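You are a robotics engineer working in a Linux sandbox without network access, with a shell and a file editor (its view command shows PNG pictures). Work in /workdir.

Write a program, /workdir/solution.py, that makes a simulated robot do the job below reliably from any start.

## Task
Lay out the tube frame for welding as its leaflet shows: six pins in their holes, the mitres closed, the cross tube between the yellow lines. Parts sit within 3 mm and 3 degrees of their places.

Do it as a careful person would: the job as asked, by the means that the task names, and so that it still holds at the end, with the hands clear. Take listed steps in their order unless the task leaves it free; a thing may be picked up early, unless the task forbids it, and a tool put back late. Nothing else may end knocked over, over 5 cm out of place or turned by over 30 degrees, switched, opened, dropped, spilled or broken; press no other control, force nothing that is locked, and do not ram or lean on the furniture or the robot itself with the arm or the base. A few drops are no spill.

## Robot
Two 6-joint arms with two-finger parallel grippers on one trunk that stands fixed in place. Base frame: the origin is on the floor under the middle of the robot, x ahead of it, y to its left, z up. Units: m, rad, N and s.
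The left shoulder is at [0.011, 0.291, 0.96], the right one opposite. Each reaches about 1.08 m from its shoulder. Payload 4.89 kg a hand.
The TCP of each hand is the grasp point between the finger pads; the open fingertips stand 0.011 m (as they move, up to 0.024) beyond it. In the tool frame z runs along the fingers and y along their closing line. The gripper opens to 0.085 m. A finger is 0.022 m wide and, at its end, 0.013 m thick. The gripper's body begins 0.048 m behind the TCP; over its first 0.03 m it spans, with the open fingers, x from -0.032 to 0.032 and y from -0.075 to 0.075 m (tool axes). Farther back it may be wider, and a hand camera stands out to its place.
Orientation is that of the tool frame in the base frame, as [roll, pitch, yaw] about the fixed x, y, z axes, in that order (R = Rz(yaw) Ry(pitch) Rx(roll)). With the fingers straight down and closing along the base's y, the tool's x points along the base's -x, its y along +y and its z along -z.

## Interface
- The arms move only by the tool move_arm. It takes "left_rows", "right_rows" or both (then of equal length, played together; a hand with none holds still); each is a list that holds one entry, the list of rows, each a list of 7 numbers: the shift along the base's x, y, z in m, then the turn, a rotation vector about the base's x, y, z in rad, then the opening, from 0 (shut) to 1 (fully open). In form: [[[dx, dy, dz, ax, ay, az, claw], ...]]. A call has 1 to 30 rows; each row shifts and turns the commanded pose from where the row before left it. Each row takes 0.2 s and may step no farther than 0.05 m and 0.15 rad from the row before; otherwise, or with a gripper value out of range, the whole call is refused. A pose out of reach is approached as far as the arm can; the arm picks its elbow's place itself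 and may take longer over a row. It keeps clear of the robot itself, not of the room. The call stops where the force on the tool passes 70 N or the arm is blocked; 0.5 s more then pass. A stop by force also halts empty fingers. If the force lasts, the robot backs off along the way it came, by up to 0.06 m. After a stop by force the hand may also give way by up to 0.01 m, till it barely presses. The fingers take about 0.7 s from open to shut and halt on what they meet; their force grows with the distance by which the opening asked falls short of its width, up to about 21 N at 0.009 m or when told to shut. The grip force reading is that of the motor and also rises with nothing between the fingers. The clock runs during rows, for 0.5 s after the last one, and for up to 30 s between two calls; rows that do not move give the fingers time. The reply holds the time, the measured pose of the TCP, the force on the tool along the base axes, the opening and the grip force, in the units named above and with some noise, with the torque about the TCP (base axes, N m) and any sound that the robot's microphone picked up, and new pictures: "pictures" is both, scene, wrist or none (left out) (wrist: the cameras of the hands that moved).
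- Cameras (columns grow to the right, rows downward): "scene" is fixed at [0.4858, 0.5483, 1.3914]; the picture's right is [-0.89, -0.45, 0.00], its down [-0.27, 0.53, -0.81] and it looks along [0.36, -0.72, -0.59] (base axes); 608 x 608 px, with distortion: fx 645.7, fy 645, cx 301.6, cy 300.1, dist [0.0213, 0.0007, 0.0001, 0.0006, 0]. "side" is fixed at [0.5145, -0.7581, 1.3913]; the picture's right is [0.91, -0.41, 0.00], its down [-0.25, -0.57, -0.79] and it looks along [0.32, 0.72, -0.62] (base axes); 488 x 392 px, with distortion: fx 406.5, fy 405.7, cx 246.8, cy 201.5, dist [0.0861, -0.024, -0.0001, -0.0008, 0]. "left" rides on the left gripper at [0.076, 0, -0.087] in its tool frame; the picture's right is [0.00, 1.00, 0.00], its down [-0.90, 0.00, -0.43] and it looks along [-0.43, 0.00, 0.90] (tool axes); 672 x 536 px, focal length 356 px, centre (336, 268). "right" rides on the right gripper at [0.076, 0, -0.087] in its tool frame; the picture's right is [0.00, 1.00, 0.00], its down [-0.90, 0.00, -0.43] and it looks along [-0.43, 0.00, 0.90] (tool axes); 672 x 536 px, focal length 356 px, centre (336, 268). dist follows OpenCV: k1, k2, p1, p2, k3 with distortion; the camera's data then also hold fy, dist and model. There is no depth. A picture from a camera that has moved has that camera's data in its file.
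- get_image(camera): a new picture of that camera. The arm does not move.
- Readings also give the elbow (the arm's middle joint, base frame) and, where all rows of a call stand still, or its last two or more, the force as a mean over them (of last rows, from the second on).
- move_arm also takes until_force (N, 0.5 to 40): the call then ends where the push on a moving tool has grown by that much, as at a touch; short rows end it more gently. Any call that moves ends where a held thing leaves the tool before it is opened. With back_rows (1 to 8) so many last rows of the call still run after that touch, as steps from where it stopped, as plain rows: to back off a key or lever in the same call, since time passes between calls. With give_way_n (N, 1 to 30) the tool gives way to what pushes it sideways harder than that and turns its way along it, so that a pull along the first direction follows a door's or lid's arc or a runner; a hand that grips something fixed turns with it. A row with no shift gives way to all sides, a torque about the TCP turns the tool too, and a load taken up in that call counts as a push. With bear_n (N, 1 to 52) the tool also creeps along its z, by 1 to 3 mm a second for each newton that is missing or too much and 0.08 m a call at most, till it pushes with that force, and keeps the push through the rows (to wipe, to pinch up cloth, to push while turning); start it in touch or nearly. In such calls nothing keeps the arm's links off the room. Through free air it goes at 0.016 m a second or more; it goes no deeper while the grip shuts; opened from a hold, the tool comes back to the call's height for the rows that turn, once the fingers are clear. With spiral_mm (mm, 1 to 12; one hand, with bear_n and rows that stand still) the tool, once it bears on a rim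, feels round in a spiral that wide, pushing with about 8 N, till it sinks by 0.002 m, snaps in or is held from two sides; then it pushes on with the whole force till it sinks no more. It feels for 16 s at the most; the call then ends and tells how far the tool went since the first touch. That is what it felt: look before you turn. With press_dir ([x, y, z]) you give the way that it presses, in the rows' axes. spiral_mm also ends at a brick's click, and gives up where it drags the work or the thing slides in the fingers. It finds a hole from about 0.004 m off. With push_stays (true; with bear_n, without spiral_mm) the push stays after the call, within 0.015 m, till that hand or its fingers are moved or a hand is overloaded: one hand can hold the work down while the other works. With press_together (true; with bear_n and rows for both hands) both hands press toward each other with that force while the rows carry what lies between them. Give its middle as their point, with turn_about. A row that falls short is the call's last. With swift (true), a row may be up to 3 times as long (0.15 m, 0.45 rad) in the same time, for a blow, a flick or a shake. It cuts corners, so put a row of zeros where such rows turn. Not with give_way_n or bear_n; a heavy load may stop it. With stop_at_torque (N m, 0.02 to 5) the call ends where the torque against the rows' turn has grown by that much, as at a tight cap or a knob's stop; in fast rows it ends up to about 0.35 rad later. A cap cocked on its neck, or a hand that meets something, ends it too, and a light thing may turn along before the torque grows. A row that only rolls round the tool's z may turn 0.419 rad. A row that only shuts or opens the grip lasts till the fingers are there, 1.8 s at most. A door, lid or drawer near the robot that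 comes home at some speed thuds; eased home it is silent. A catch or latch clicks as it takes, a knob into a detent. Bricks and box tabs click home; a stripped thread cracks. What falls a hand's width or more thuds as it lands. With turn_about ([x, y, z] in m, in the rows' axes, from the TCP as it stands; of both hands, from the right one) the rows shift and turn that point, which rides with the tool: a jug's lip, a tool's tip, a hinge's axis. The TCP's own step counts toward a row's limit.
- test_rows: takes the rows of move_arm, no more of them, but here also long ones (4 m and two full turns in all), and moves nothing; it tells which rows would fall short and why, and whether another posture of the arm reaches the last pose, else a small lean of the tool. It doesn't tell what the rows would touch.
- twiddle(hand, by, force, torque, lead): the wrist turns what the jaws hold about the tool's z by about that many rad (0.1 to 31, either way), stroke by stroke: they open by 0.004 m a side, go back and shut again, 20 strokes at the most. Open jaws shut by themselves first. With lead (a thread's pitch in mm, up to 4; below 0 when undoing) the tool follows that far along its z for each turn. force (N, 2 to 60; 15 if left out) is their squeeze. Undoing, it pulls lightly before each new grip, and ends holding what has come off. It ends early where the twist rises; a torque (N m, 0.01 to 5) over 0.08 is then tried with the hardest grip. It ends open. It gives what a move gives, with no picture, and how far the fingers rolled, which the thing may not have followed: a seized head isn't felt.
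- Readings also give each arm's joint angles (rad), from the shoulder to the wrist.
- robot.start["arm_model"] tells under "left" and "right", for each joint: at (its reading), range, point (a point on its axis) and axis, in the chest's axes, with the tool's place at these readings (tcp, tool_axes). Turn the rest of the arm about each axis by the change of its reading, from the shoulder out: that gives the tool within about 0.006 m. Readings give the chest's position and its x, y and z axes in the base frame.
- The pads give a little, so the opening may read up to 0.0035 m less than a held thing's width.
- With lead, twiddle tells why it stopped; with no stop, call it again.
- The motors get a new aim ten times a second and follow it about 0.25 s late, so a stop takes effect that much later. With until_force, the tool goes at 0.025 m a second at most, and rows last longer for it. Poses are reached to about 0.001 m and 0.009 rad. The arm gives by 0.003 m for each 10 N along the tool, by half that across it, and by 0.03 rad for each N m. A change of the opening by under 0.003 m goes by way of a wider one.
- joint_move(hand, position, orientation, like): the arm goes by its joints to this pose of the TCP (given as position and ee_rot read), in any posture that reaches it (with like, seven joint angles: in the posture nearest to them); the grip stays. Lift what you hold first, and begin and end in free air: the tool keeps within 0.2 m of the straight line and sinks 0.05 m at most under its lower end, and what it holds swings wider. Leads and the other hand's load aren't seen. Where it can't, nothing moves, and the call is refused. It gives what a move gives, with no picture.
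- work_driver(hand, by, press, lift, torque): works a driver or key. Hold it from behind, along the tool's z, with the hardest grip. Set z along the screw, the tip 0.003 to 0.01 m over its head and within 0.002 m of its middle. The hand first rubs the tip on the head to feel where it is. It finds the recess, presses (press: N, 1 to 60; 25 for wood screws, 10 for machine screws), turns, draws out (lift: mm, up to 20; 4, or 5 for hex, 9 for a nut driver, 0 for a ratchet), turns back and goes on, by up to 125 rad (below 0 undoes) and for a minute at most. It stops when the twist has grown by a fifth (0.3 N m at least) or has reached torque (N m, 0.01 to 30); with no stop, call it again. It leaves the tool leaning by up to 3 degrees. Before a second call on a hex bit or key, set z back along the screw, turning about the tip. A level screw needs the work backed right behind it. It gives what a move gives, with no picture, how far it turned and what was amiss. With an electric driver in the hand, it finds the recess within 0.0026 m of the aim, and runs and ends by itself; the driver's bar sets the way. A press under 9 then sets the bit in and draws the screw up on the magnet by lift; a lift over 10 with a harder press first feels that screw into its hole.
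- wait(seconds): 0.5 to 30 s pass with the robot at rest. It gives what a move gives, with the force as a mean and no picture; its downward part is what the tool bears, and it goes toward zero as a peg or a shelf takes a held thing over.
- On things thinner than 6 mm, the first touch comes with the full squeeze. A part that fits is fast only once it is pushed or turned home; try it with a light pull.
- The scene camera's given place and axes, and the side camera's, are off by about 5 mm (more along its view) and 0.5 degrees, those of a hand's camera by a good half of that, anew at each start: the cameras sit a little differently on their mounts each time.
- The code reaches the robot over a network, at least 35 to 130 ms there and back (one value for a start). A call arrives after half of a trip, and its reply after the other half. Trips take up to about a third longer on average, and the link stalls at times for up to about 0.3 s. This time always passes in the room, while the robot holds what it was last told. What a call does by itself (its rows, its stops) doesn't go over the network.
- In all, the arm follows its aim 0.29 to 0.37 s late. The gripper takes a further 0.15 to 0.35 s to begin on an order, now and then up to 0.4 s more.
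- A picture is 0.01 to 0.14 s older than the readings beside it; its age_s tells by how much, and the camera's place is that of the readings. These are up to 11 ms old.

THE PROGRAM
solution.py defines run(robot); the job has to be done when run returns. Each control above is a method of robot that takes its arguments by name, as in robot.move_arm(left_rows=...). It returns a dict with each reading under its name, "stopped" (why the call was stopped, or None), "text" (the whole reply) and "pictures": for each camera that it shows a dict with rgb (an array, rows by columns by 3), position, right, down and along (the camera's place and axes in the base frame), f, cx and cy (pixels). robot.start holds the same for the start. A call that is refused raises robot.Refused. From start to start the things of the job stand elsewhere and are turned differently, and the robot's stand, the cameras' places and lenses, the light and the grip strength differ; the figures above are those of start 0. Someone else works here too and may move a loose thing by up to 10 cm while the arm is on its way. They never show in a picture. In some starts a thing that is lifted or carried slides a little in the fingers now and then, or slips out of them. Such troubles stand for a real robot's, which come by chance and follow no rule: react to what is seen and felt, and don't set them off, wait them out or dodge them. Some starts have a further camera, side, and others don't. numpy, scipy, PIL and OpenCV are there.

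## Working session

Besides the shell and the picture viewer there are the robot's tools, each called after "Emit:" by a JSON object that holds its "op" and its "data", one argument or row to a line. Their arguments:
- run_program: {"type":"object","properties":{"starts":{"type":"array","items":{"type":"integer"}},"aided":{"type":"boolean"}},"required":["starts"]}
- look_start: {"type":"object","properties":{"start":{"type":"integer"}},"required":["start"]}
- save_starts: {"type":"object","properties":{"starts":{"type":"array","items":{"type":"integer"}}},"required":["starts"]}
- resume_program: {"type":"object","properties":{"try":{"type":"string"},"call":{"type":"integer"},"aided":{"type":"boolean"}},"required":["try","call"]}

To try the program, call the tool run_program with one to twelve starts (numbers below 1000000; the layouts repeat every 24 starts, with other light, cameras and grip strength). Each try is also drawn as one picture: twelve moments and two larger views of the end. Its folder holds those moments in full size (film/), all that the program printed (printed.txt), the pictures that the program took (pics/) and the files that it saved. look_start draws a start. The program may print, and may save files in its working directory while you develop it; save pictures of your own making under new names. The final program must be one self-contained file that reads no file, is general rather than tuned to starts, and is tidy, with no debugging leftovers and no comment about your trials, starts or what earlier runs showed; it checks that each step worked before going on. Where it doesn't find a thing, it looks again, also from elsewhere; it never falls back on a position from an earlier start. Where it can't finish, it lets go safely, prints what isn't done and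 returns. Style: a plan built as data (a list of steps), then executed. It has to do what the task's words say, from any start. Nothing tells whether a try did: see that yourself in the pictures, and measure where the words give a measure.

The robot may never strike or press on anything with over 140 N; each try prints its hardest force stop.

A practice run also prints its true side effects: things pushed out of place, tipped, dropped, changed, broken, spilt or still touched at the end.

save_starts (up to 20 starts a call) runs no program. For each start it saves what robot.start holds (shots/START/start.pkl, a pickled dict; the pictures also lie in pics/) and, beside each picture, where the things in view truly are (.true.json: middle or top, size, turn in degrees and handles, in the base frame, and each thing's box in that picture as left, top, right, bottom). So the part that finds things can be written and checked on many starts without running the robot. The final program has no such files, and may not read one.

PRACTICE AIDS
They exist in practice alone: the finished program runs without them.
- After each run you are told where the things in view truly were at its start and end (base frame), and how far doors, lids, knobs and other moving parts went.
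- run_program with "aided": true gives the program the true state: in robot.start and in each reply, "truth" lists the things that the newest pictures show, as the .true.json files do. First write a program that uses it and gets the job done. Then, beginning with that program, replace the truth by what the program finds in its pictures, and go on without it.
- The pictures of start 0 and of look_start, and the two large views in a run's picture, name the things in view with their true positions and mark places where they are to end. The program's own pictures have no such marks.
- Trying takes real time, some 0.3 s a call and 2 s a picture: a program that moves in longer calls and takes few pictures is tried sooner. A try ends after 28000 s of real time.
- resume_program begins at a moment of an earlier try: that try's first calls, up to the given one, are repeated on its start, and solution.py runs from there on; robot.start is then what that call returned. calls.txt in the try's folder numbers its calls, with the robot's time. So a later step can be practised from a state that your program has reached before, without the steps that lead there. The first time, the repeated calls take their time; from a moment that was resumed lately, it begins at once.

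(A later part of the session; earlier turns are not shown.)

View /workdir/dev/m0.png

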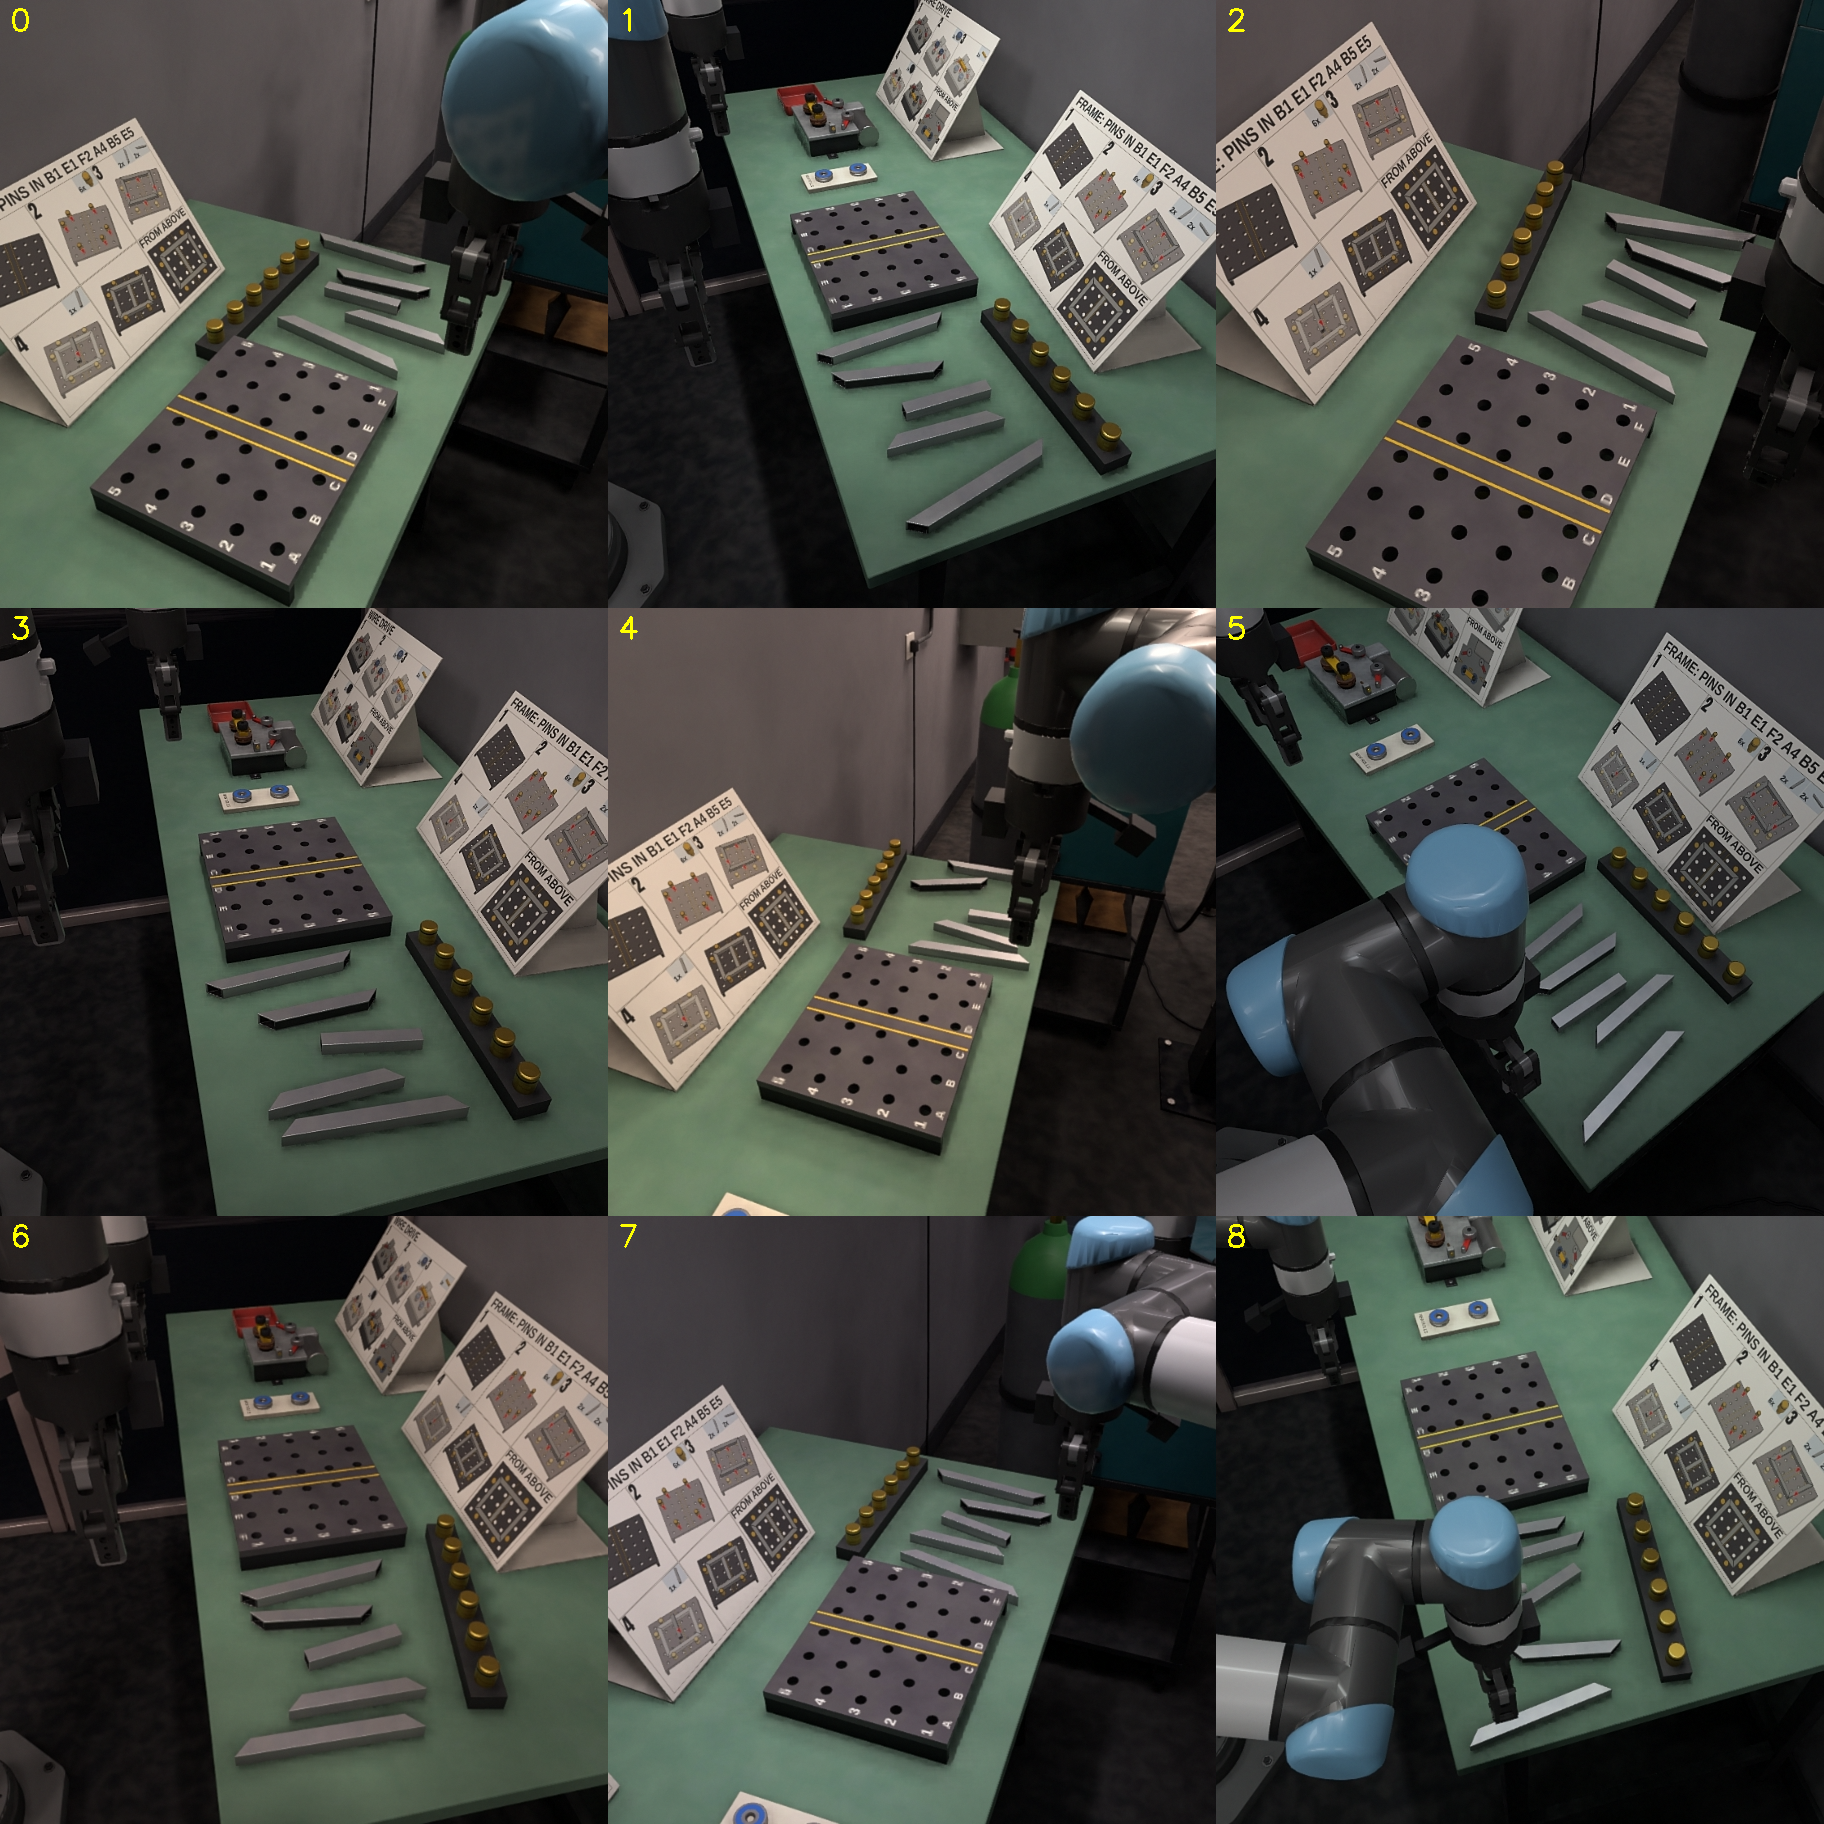

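View /workdir/dev/m1.png

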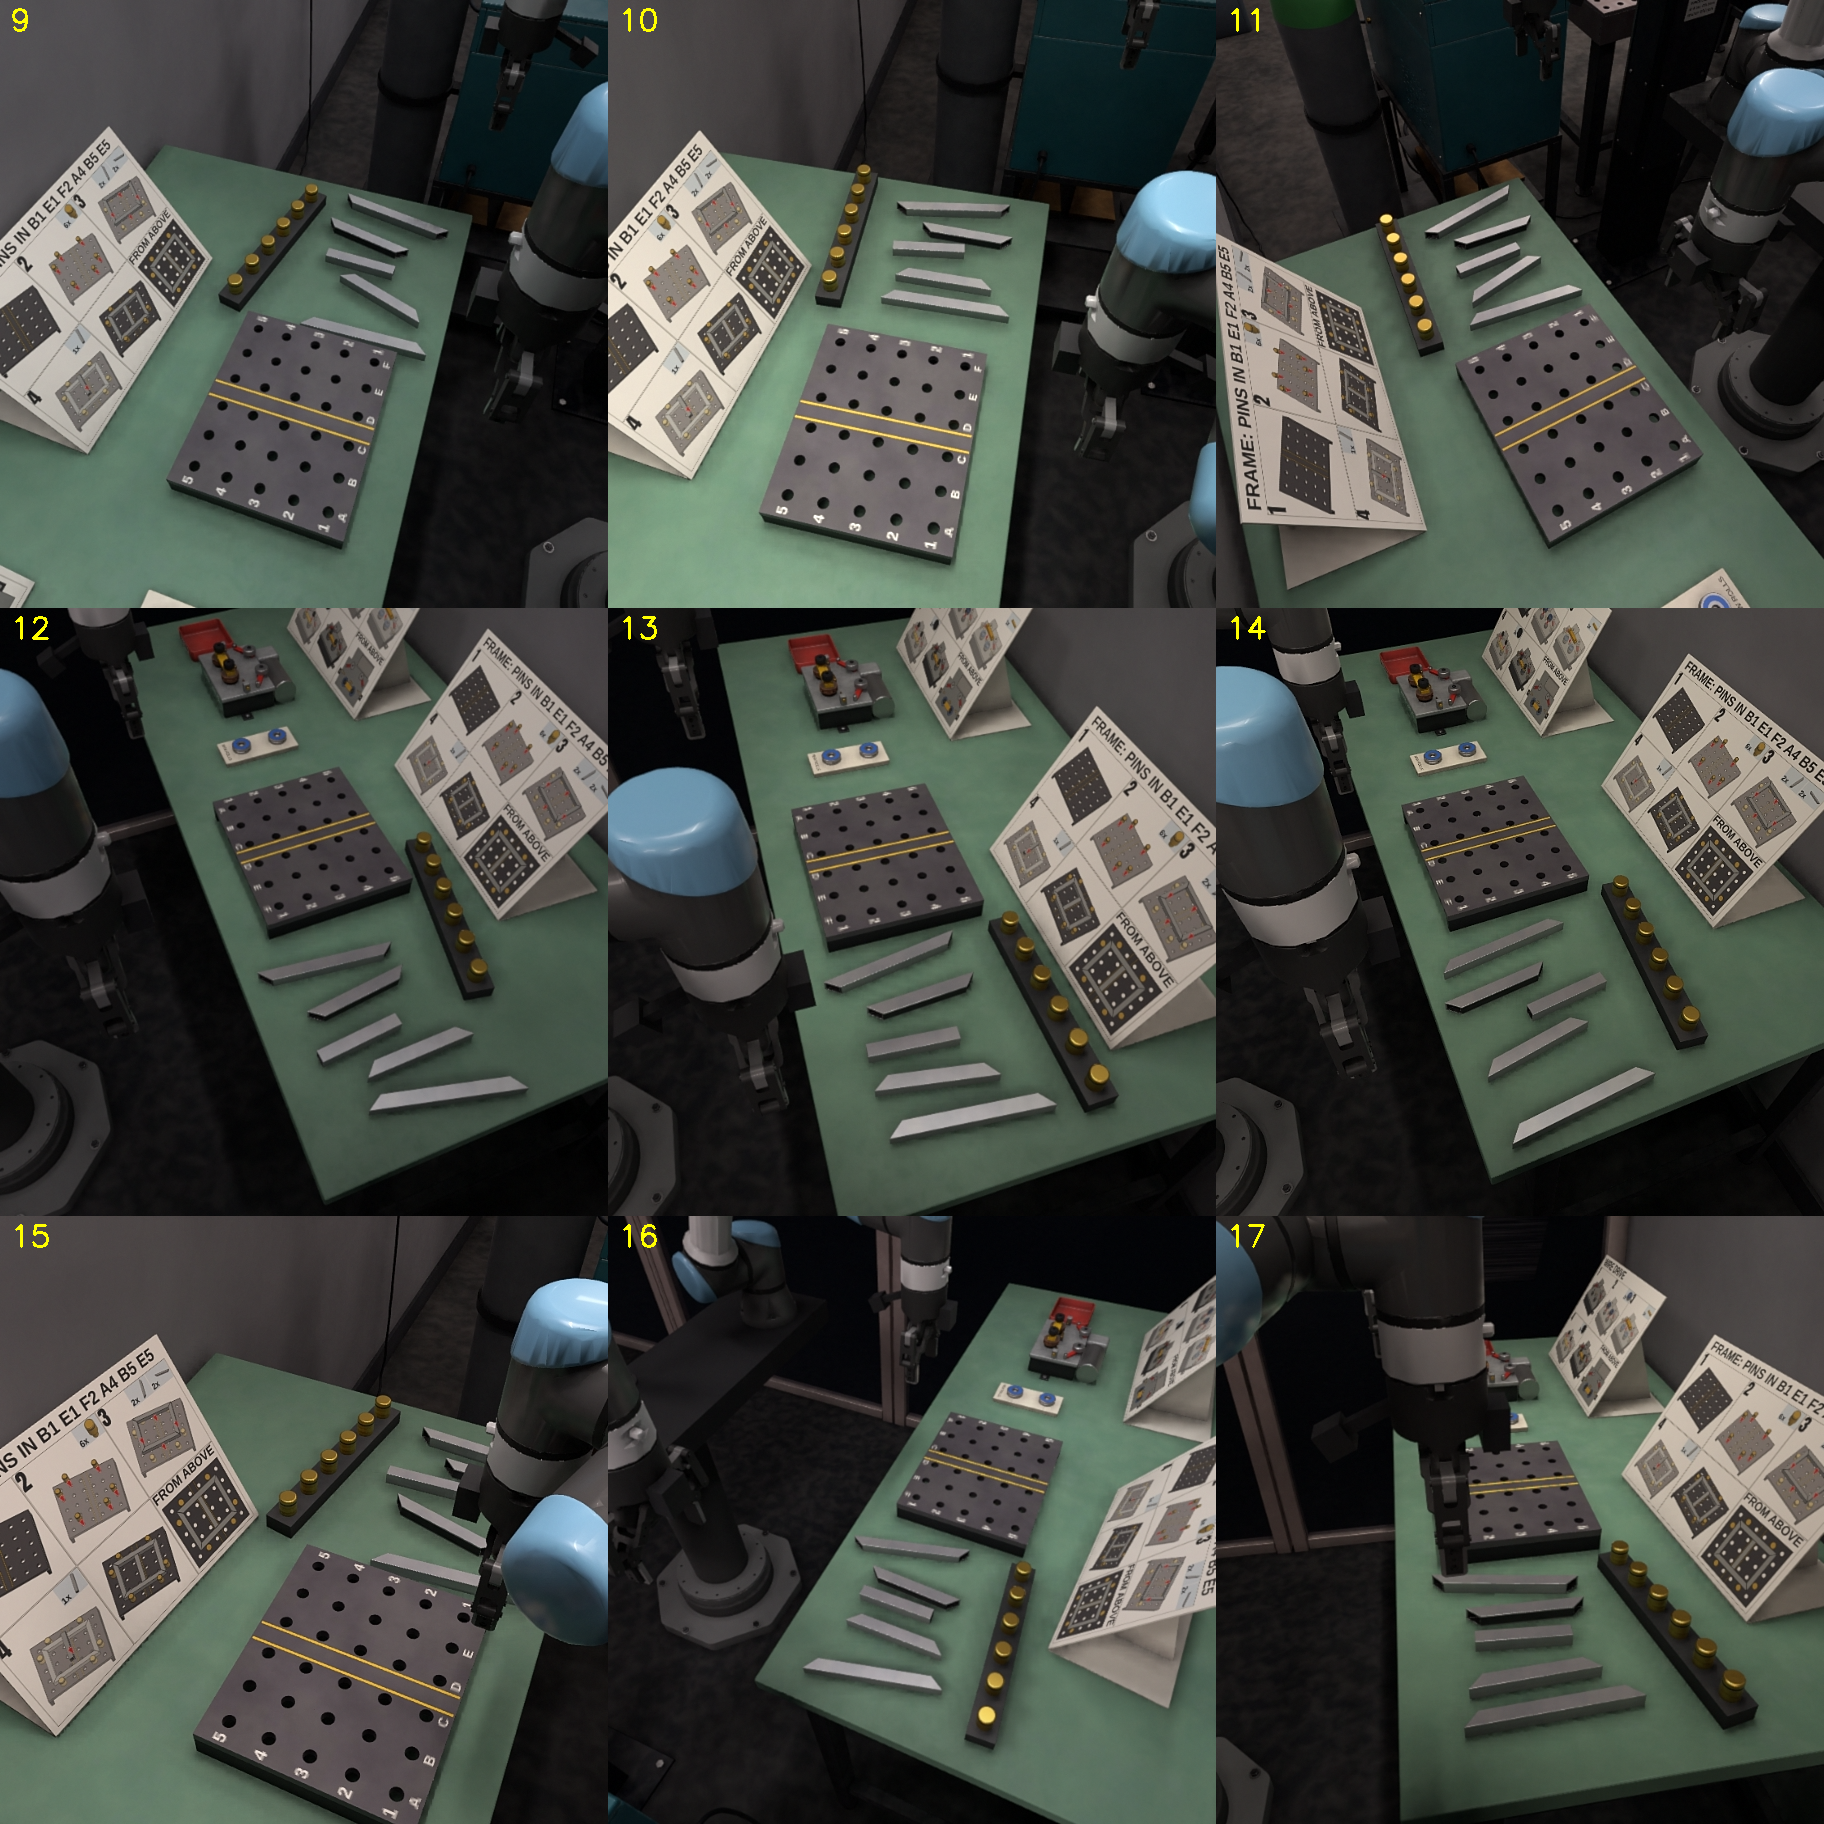

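View /workdir/dev/m2.png

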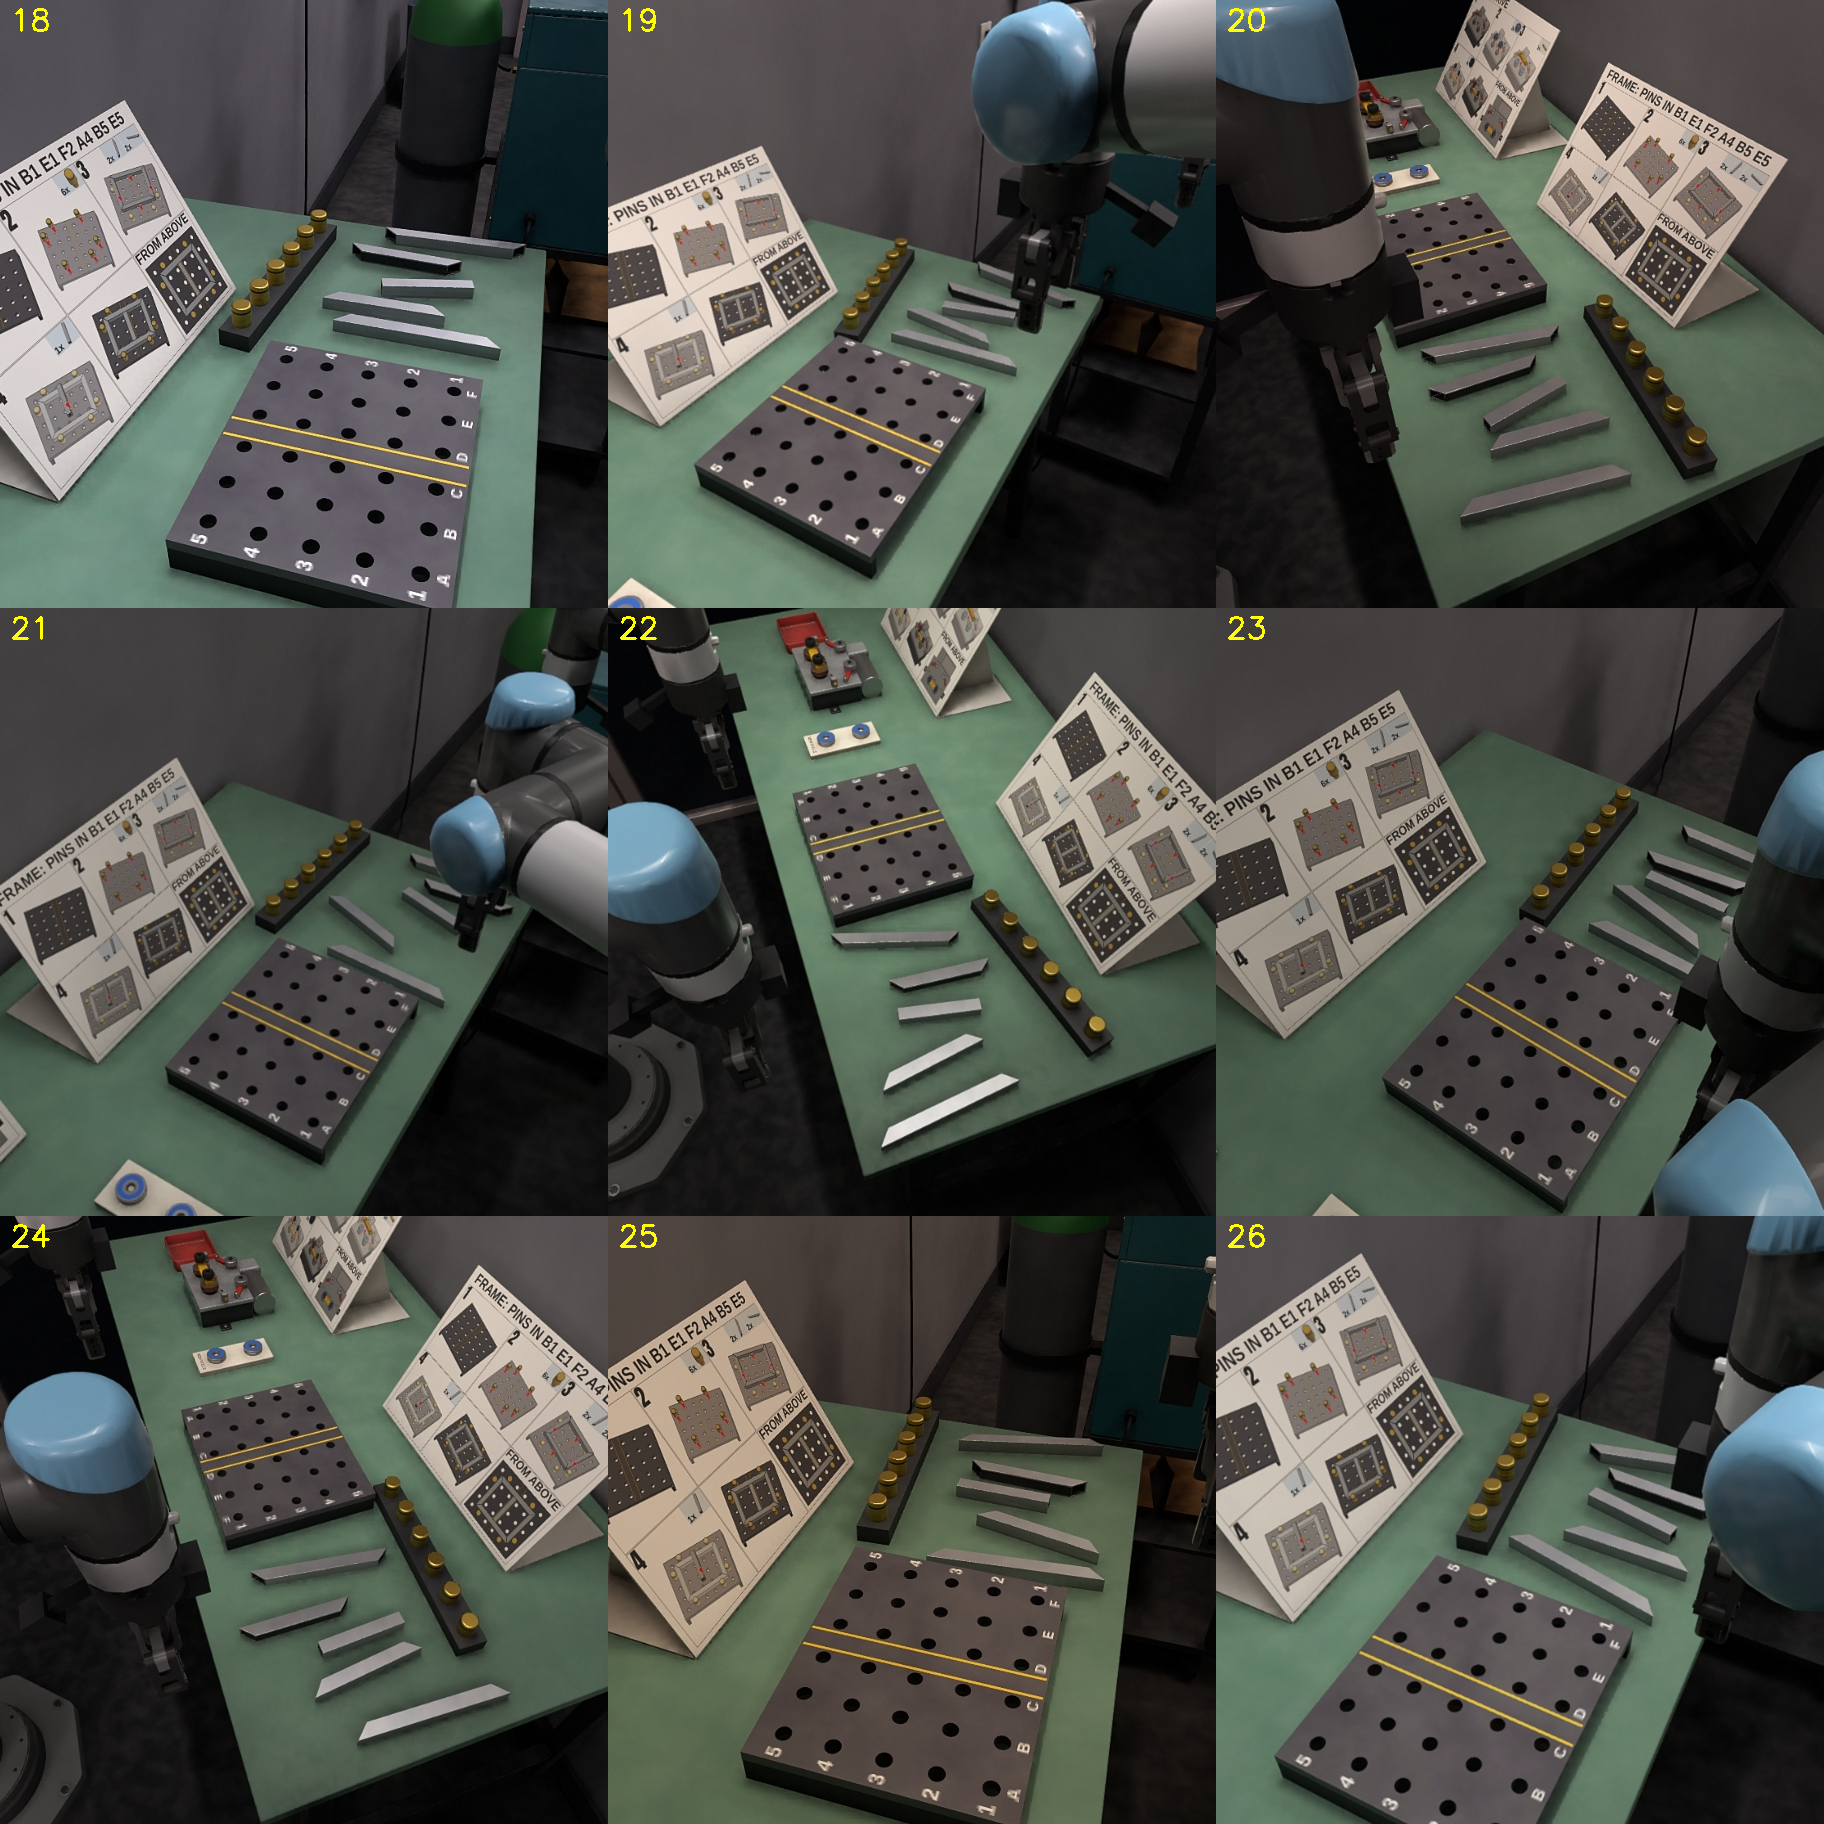

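View /workdir/runs/002_start1/pics/000_scene.png

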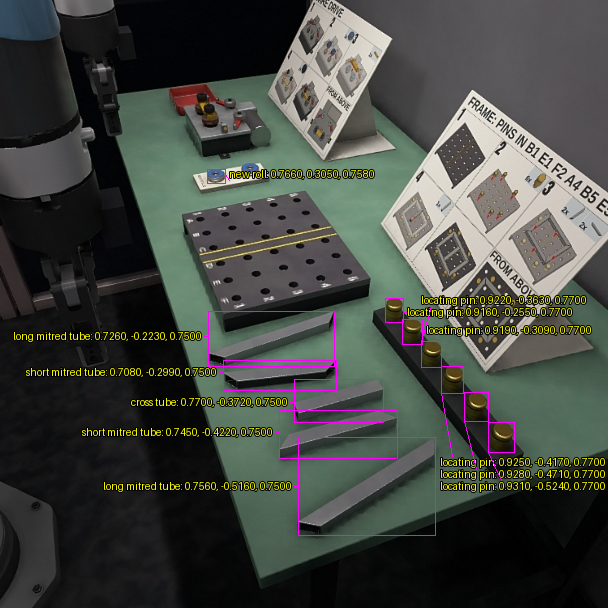

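```bash
cd /workdir; cat > solution.py <<'E'
import numpy as np, pickle
from scipy.spatial.transform import Rotation as Rot

def down(yaw=0.0, pitch=0.0):
    return Rot.from_euler('z', yaw) * Rot.from_euler('y', -pitch) * Rot.from_euler('xyz', [np.pi, 0, np.pi])

def run(robot):
    st = {'r': robot.start}
    log = []
    def go(hand, p, R, claw=1.0, pics='wrist'):
        r = st['r']
        p0 = np.array(r[hand + '_position']); R0 = Rot.from_euler('xyz', r[hand + '_ee_rot'])
        d = np.array(p) - p0; w = (R * R0.inv()).as_rotvec()
        n = int(max(1, np.ceil(np.linalg.norm(d) / 0.04), np.ceil(np.linalg.norm(w) / 0.14)))
        rows = [list(d / n) + list(w / n) + [claw]] * n + [[0] * 6 + [claw]] * 2
        r = robot.move_arm(**{hand + '_rows': [rows]}, pictures=pics)
        st['r'] = r
        print(p, R.as_euler('xyz').round(3)); print(r['text'])
        log.append(r)
        return r
    go('left', [0.45, 0.40, 1.10], down(), pics='none')
    go('right', [0.80, -0.28, 1.05], down())
    go('right', [0.80, -0.28, 0.95], down())
    go('right', [0.97, -0.28, 0.88], down())
    go('right', [0.85, -0.28, 1.05], down(0, -0.44))
    go('right', [0.85, 0.09, 1.0], down())
    go('right', [0.82, 0.09, 0.9], down())
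    go('right', [0.85, -0.05, 1.0], down(0, 0.9))
    go('right', [0.93, -0.05, 0.98], down(0, 0.9))
    go('right', [0.95, -0.15, 0.92], down(0, 0.9))
    go('right', [0.95, 0.05, 0.92], down(0, 0.9), pics='both')
    pickle.dump(log, open('log.pkl', 'wb'))
E
```

```text
(no output)
```

Emit:
{"op": "run_program", "data": {
  "starts": [0]
}}

```text
start 0: the program ran to its end; ended at 23 s after 11 calls; force stops 0; side effects: none; picture: runs/004_start0/film.png
truly, at the start (base frame, m): locating pin middle [0.947, -0.066, 0.77], turned -92.0 degrees; locating pin middle [0.945, -0.12, 0.77], turned -92.0 degrees; locating pin middle [0.944, -0.174, 0.77], turned -92.0 degrees; locating pin middle [0.942, -0.228, 0.77], turned -92.0 degrees; locating pin middle [0.94, -0.282, 0.77], turned -92.0 degrees; locating pin middle [0.938, -0.336, 0.77], turned -92.0 degrees; long mitred tube middle [0.785, -0.157, 0.75], turned 172.0 degrees; short mitred tube middle [0.718, -0.232, 0.75], turned 178.0 degrees; short mitred tube middle [0.784, -0.337, 0.75], turned 6.0 degrees; long mitred tube middle [0.843, -0.422, 0.75], turned -3.0 degrees; cross tube middle [0.799, -0.286, 0.75], turned 2.0 degrees
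truly, at the end (base frame, m): locating pin middle [0.947, -0.066, 0.77], turned -92.0 degrees; locating pin middle [0.945, -0.12, 0.77], turned -92.0 degrees; locating pin middle [0.944, -0.174, 0.77], turned -92.0 degrees; locating pin middle [0.942, -0.228, 0.77], turned -92.0 degrees; locating pin middle [0.94, -0.282, 0.77], turned -92.0 degrees; locating pin middle [0.938, -0.336, 0.77], turned -92.0 degrees; long mitred tube middle [0.785, -0.157, 0.75], turned 172.0 degrees; short mitred tube middle [0.718, -0.232, 0.75], turned 178.0 degrees; short mitred tube middle [0.784, -0.337, 0.75], turned 6.0 degrees; long mitred tube middle [0.843, -0.422, 0.75], turned -3.0 degrees; cross tube middle [0.799, -0.286, 0.75], turned 2.0 degrees; leaflet middle [1.143, -0.046, 0.873], turned -87.0 degrees; black pin block middle [0.943, -0.201, 0.753], turned -92.0 degrees; new roll middle [0.846, 0.405, 0.758], turned -90.0 degrees; roll board middle [0.801, 0.405, 0.75], turned -90.0 degrees; new roll middle [0.766, 0.405, 0.758], turned -90.0 degrees
e: [-0.06, -0.14, -0.17]
left_ft_torque: [-0.01, -0.03, 0.0]
left_opening: 0.0853
left_finger_force: 0.1
left_joint angles: [-0.298, -0.295, 0.0, 1.93, 1.635, 1.571, -0.298]
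left_elbow: [-0.0565, 0.3779, 1.3692]
right_position: [0.9308, -0.0478, 0.978]
right_ee_rot: [3.141, 0.902, -3.138]
right_wrist_force: [1.1, 0.5, 0.1]
right_mean force: [0.63, 0.19, 0.19]
right_ft_torque: [0.03, 0.02, 0.06]
right_opening: 0.0851
right_finger_force: 0.1
right_joint angles: [0.325, 0.935, 0.0, 1.058, 2.871, 1.82, 0.204]
right_elbow: [0.3826, -0.3033, 1.2106]
right joints allow a turn about the tool's z of: [2.793, -3.142]
chest position: [0.0, -0.0001, 0.9599]
chest axes: [[1.0, 0.0, 0.0], [0.0, 1.0, 0.0], [0.0, 0.0, 1.0]]
[0.95, -0.15, 0.92] [3.142 0.9   3.142]
t: 20.4
left_position: [0.4509, 0.3994, 1.099]
left_ee_rot: [3.142, 0.0, 3.141]
left_wrist_force: [-1.0, 0.0, 0.2]
left_mean force: [-0.11, -0.01, -0.05]
left_ft_torque: [-0.02, 0.01, -0.02]
left_opening: 0.0853
left_finger_force: 0.1
left_joint angles: [-0.297, -0.295, 0.0, 1.93, 1.635, 1.571, -0.297]
left_elbow: [-0.0565, 0.3779, 1.3692]
right_position: [0.9484, -0.1503, 0.9191]
right_ee_rot: [-3.14, 0.904, -3.14]
right_wrist_force: [-0.2, -0.2, 0.5]
right_mean force: [-0.1, 0.0, -0.24]
right_ft_torque: [-0.01, -0.01, 0.03]
right_opening: 0.0851
right_finger_force: 0.1
right_joint angles: [0.188, 0.953, 0.0, 1.199, 3.047, 1.717, 0.115]
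right_elbow: [0.3979, -0.3462, 1.2035]
right joints allow a turn about the tool's z of: [2.793, -3.142]
chest position: [0.0, -0.0001, 0.9599]
chest axes: [[1.0, 0.0, 0.0], [0.0, 1.0, 0.0], [0.0, 0.0, 1.0]]
[0.95, 0.05, 0.92] [3.142 0.9   3.142]
t: 22.8
left_position: [0.4508, 0.3995, 1.099]
left_ee_rot: [3.142, 0.0, 3.141]
left_wrist_force: [-0.4, 0.3, -0.1]
left_mean force: [-0.06, -0.16, 0.04]
left_ft_torque: [0.02, 0.01, 0.02]
left_opening: 0.0853
left_finger_force: 0.0
left_joint angles: [-0.297, -0.295, 0.0, 1.93, 1.635, 1.571, -0.297]
left_elbow: [-0.0565, 0.3779, 1.3692]
right_position: [0.9496, 0.0501, 0.92]
right_ee_rot: [-3.14, 0.897, 3.142]
right_wrist_force: [0.3, -0.4, -0.1]
right_mean force: [0.26, 0.56, 0.12]
right_ft_torque: [0.0, 0.03, 0.0]
right_opening: 0.0851
right_finger_force: 0.0
right_joint angles: [0.431, 1.19, 0.0, 0.698, 2.738, 1.904, 0.279]
right_elbow: [0.4154, -0.2464, 1.1158]
right joints allow a turn about the tool's z of: [2.793, -3.316]
chest position: [0.0, -0.0001, 0.9599]
chest axes: [[1.0, 0.0001, 0.0], [-0.0001, 1.0, 0.0], [0.0, 0.0, 1.0]]
```

```bash
cd /workdir; ls -R runs/004_start0; cat runs/004_start0/calls.txt | cut -c1-200; grep -E "^\[|right_position|right_ee_rot|allow|^t:" runs/004_start0/printed.txt
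```

```text
runs/004_start0:
calls.txt
film
film.png
log.pkl
pics
printed.txt
solution.py

runs/004_start0/film:
00_0s.png
01_0s.png
02_6s.png
03_6s.png
04_12s.png
05_12s.png
06_19s.png
07_19s.png
08_23s.png
09_23s.png
10_23s.png
11_23s.png

runs/004_start0/pics:
000_left.json
000_left.png
000_right.json
000_right.png
000_scene.json
000_scene.png
000_side.json
000_side.png
002_right.json
002_right.png
004_right.json
004_right.png
005_right.json
005_right.png
006_right.json
006_right.png
007_right.json
007_right.png
009_right.json
009_right.png
010_right.json
010_right.png
011_right.json
011_right.png
013_right.json
013_right.png
014_right.json
014_right.png
014_scene.json
014_scene.png
1 3.0 s move_arm
2 5.7 s move_arm
3 7.5 s move_arm
4 9.3 s move_arm
5 10.3 s move_arm
6 12.1 s move_arm
7 14.2 s move_arm
8 16.9 s move_arm
9 18.6 s move_arm
10 20.4 s move_arm
11 22.8 s move_arm
[0.45, 0.4, 1.1] [3.142 0.    3.142]
t: 3.0
right_position: [0.4902, -0.2716, 1.0927]
right_ee_rot: [3.141, 0.0, 3.141]
left joints allow a turn about the tool's z of: [2.618, -3.316]
[0.8, -0.28, 1.05] [3.142 0.    3.142]
t: 5.7
right_position: [0.8016, -0.2813, 1.051]
right_ee_rot: [3.141, 0.0, 3.141]
right joints allow a turn about the tool's z of: [2.967, -2.967]
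[0.8, -0.28, 0.95] [3.142 0.    3.142]
t: 7.5
right_position: [0.7998, -0.2796, 0.9485]
right_ee_rot: [3.141, 0.0, 3.141]
right joints allow a turn about the tool's z of: [2.967, -2.967]
[0.97, -0.28, 0.88] [3.142 0.    3.142]
t: 9.3
right_position: [0.96, -0.2806, 0.8823]
right_ee_rot: [3.141, 0.002, 3.141]
right joints allow a turn about the tool's z of: [2.967, -2.967]
[0.85, -0.28, 1.05] [ 3.142 -0.44   3.142]
t: 10.3
right_position: [0.953, -0.2809, 0.8914]
right_ee_rot: [-3.141, -0.017, 3.142]
right joints allow a turn about the tool's z of: [2.967, -2.967]
[0.85, 0.09, 1.0] [3.142 0.    3.142]
t: 12.1
right_position: [0.9094, -0.1336, 0.9356]
right_ee_rot: [3.138, -0.003, 3.142]
right joints allow a turn about the tool's z of: [2.793, -3.142]
[0.82, 0.09, 0.9] [3.142 0.    3.142]
t: 14.2
right_position: [0.8303, 0.0554, 0.9067]
right_ee_rot: [3.138, 0.0, -3.142]
right joints allow a turn about the tool's z of: [2.618, -3.316]
[0.85, -0.05, 1.0] [3.142 0.9   3.142]
t: 16.9
right_position: [0.8503, -0.05, 1.0018]
right_ee_rot: [-3.14, 0.9, 3.14]
right joints allow a turn about the tool's z of: [2.793, -3.142]
[0.93, -0.05, 0.98] [3.142 0.9   3.142]
t: 18.6
right_position: [0.9308, -0.0478, 0.978]
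right_ee_rot: [3.141, 0.902, -3.138]
right joints allow a turn about the tool's z of: [2.793, -3.142]
[0.95, -0.15, 0.92] [3.142 0.9   3.142]
t: 20.4
right_position: [0.9484, -0.1503, 0.9191]
right_ee_rot: [-3.14, 0.904, -3.14]
right joints allow a turn about the tool's z of: [2.793, -3.142]
[0.95, 0.05, 0.92] [3.142 0.9   3.142]
t: 22.8
right_position: [0.9496, 0.0501, 0.92]
right_ee_rot: [-3.14, 0.897, 3.142]
right joints allow a turn about the tool's z of: [2.793, -3.316]
```

View /workdir/runs/004_start0/film.png

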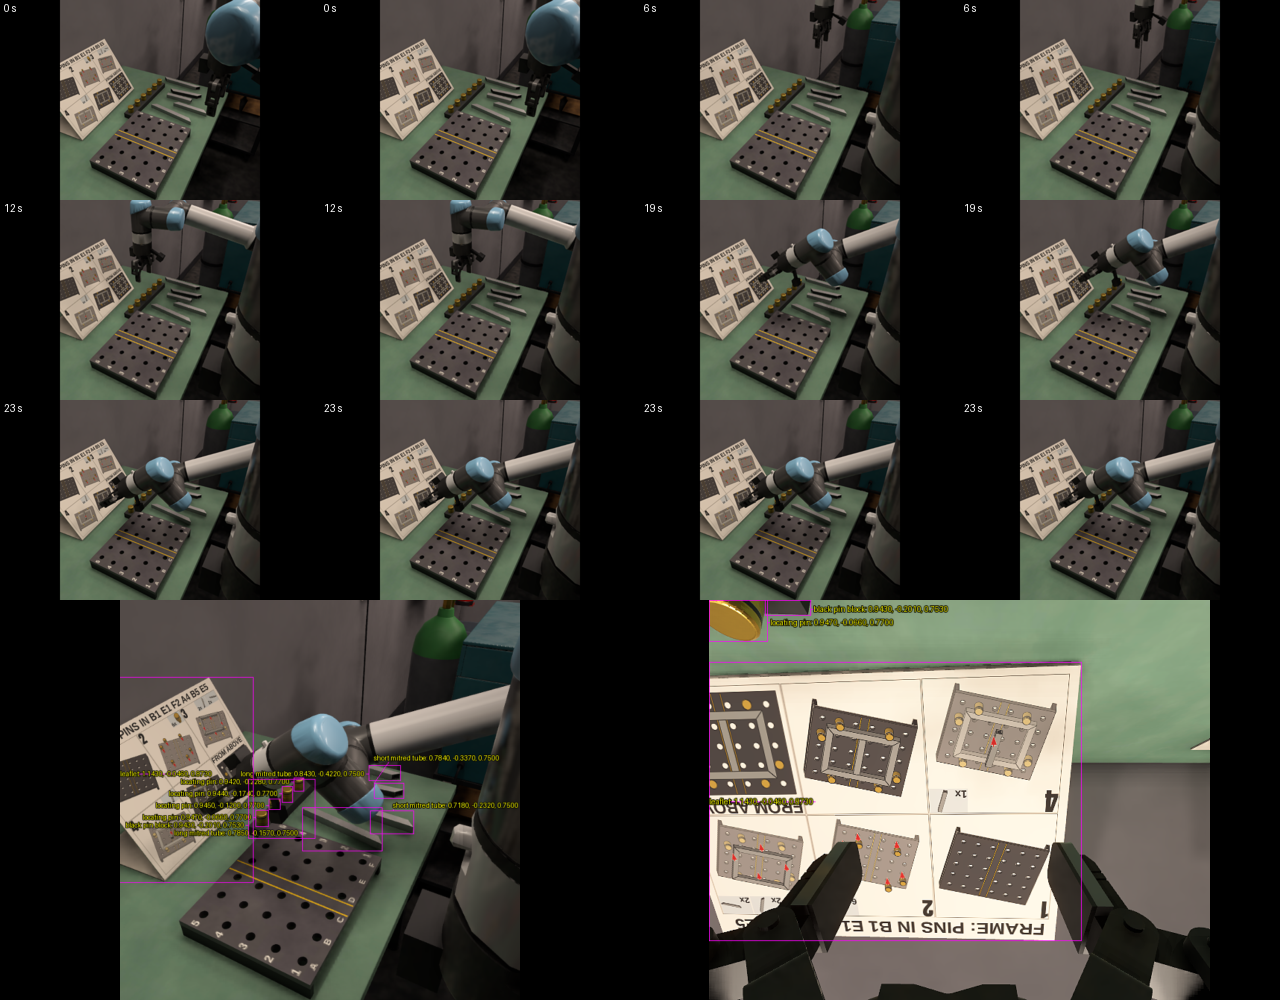

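```bash
cd /workdir; python3 - <<'E'
import cv2, numpy as np
d='runs/004_start0/pics/'
ims=[cv2.imread(d+f'{n}_right.png') for n in ['002','004','005','009']]
cv2.imwrite('dev/a.png',np.vstack([np.hstack(ims[:2]),np.hstack(ims[2:])]))
ims=[cv2.rotate(cv2.imread(d+f'{n}_right.png'),cv2.ROTATE_180) for n in ['010','011','013','014']]
cv2.imwrite('dev/b.png',cv2.resize(np.vstack([np.hstack(ims[:2]),np.hstack(ims[2:])]),None,fx=1.4,fy=1.4,interpolation=cv2.INTER_CUBIC))
E
grep -v -E "^left|^chest" runs/004_start0/printed.txt | sed -n 25,75p
```

```text
t: 7.5
right_position: [0.7998, -0.2796, 0.9485]
right_ee_rot: [3.141, 0.0, 3.141]
right_wrist_force: [1.0, 0.3, -0.7]
right_mean force: [0.43, 0.12, -0.55]
right_ft_torque: [0.0, 0.01, -0.02]
right_opening: 0.0851
right_finger_force: 0.1
right_joint angles: [0.009, 0.667, 0.0, 1.171, 1.838, 1.571, 0.009]
right_elbow: [0.324, -0.411, 1.2945]
right joints allow a turn about the tool's z of: [2.967, -2.967]
[0.97, -0.28, 0.88] [3.142 0.    3.142]
t: 9.3
right_position: [0.96, -0.2806, 0.8823]
right_ee_rot: [3.141, 0.002, 3.141]
right_wrist_force: [0.0, -0.1, -0.5]
right_ft_torque: [0.0, 0.01, -0.05]
right_opening: 0.0851
right_finger_force: 0.1
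right_joint angles: [0.005, 1.358, 0.0, 0.023, 1.382, 1.571, 0.005]
right_elbow: [0.4741, -0.408, 1.0493]
right hand out of reach, approached as far as the arm can: row 5 (row 5: joint 3 at its end (1 is at the shoulder); short by 0.009 m and 0.0 rad)
right joints allow a turn about the tool's z of: [2.967, -2.967]
[0.85, -0.28, 1.05] [ 3.142 -0.44   3.142]
t: 10.3
right_position: [0.953, -0.2809, 0.8914]
right_ee_rot: [-3.141, -0.017, 3.142]
right_wrist_force: [-0.1, -0.3, 0.0]
right_ft_torque: [0.03, 0.03, 0.01]
right_opening: 0.0851
right_finger_force: 0.1
right_joint angles: [0.005, 1.346, 0.0, 0.021, 1.347, 1.571, 0.005]
right_elbow: [0.476, -0.4111, 1.054]
right hand out of reach, approached as far as the arm can: row 1 (row 1: joint 3 at its end (1 is at the shoulder); short by 0.021 m and 0.052 rad)
right joints allow a turn about the tool's z of: [2.967, -2.967]
[0.85, 0.09, 1.0] [3.142 0.    3.142]
t: 12.1
right_position: [0.9094, -0.1336, 0.9356]
right_ee_rot: [3.138, -0.003, 3.142]
right_wrist_force: [-0.2, 0.0, 0.6]
right_ft_torque: [-0.04, 0.01, -0.01]
right_opening: 0.0851
right_finger_force: 0.1
right_joint angles: [0.175, 1.283, 0.0, 0.038, 1.316, 1.567, 0.175]
right_elbow: [0.4596, -0.3425, 1.0795]
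right hand out of reach, approached as far as the arm can: row 5 (row 5: joint 3 at its end (1 is at the shoulder); short by 0.041 m and 0.0 rad)
right joints allow a turn about the tool's z of: [2.793, -3.142]
[0.82, 0.09, 0.9] [3.142 0.    3.142]
t: 14.2
right_position: [0.8303, 0.0554, 0.9067]
right_ee_rot: [3.138, 0.0, -3.142]
```

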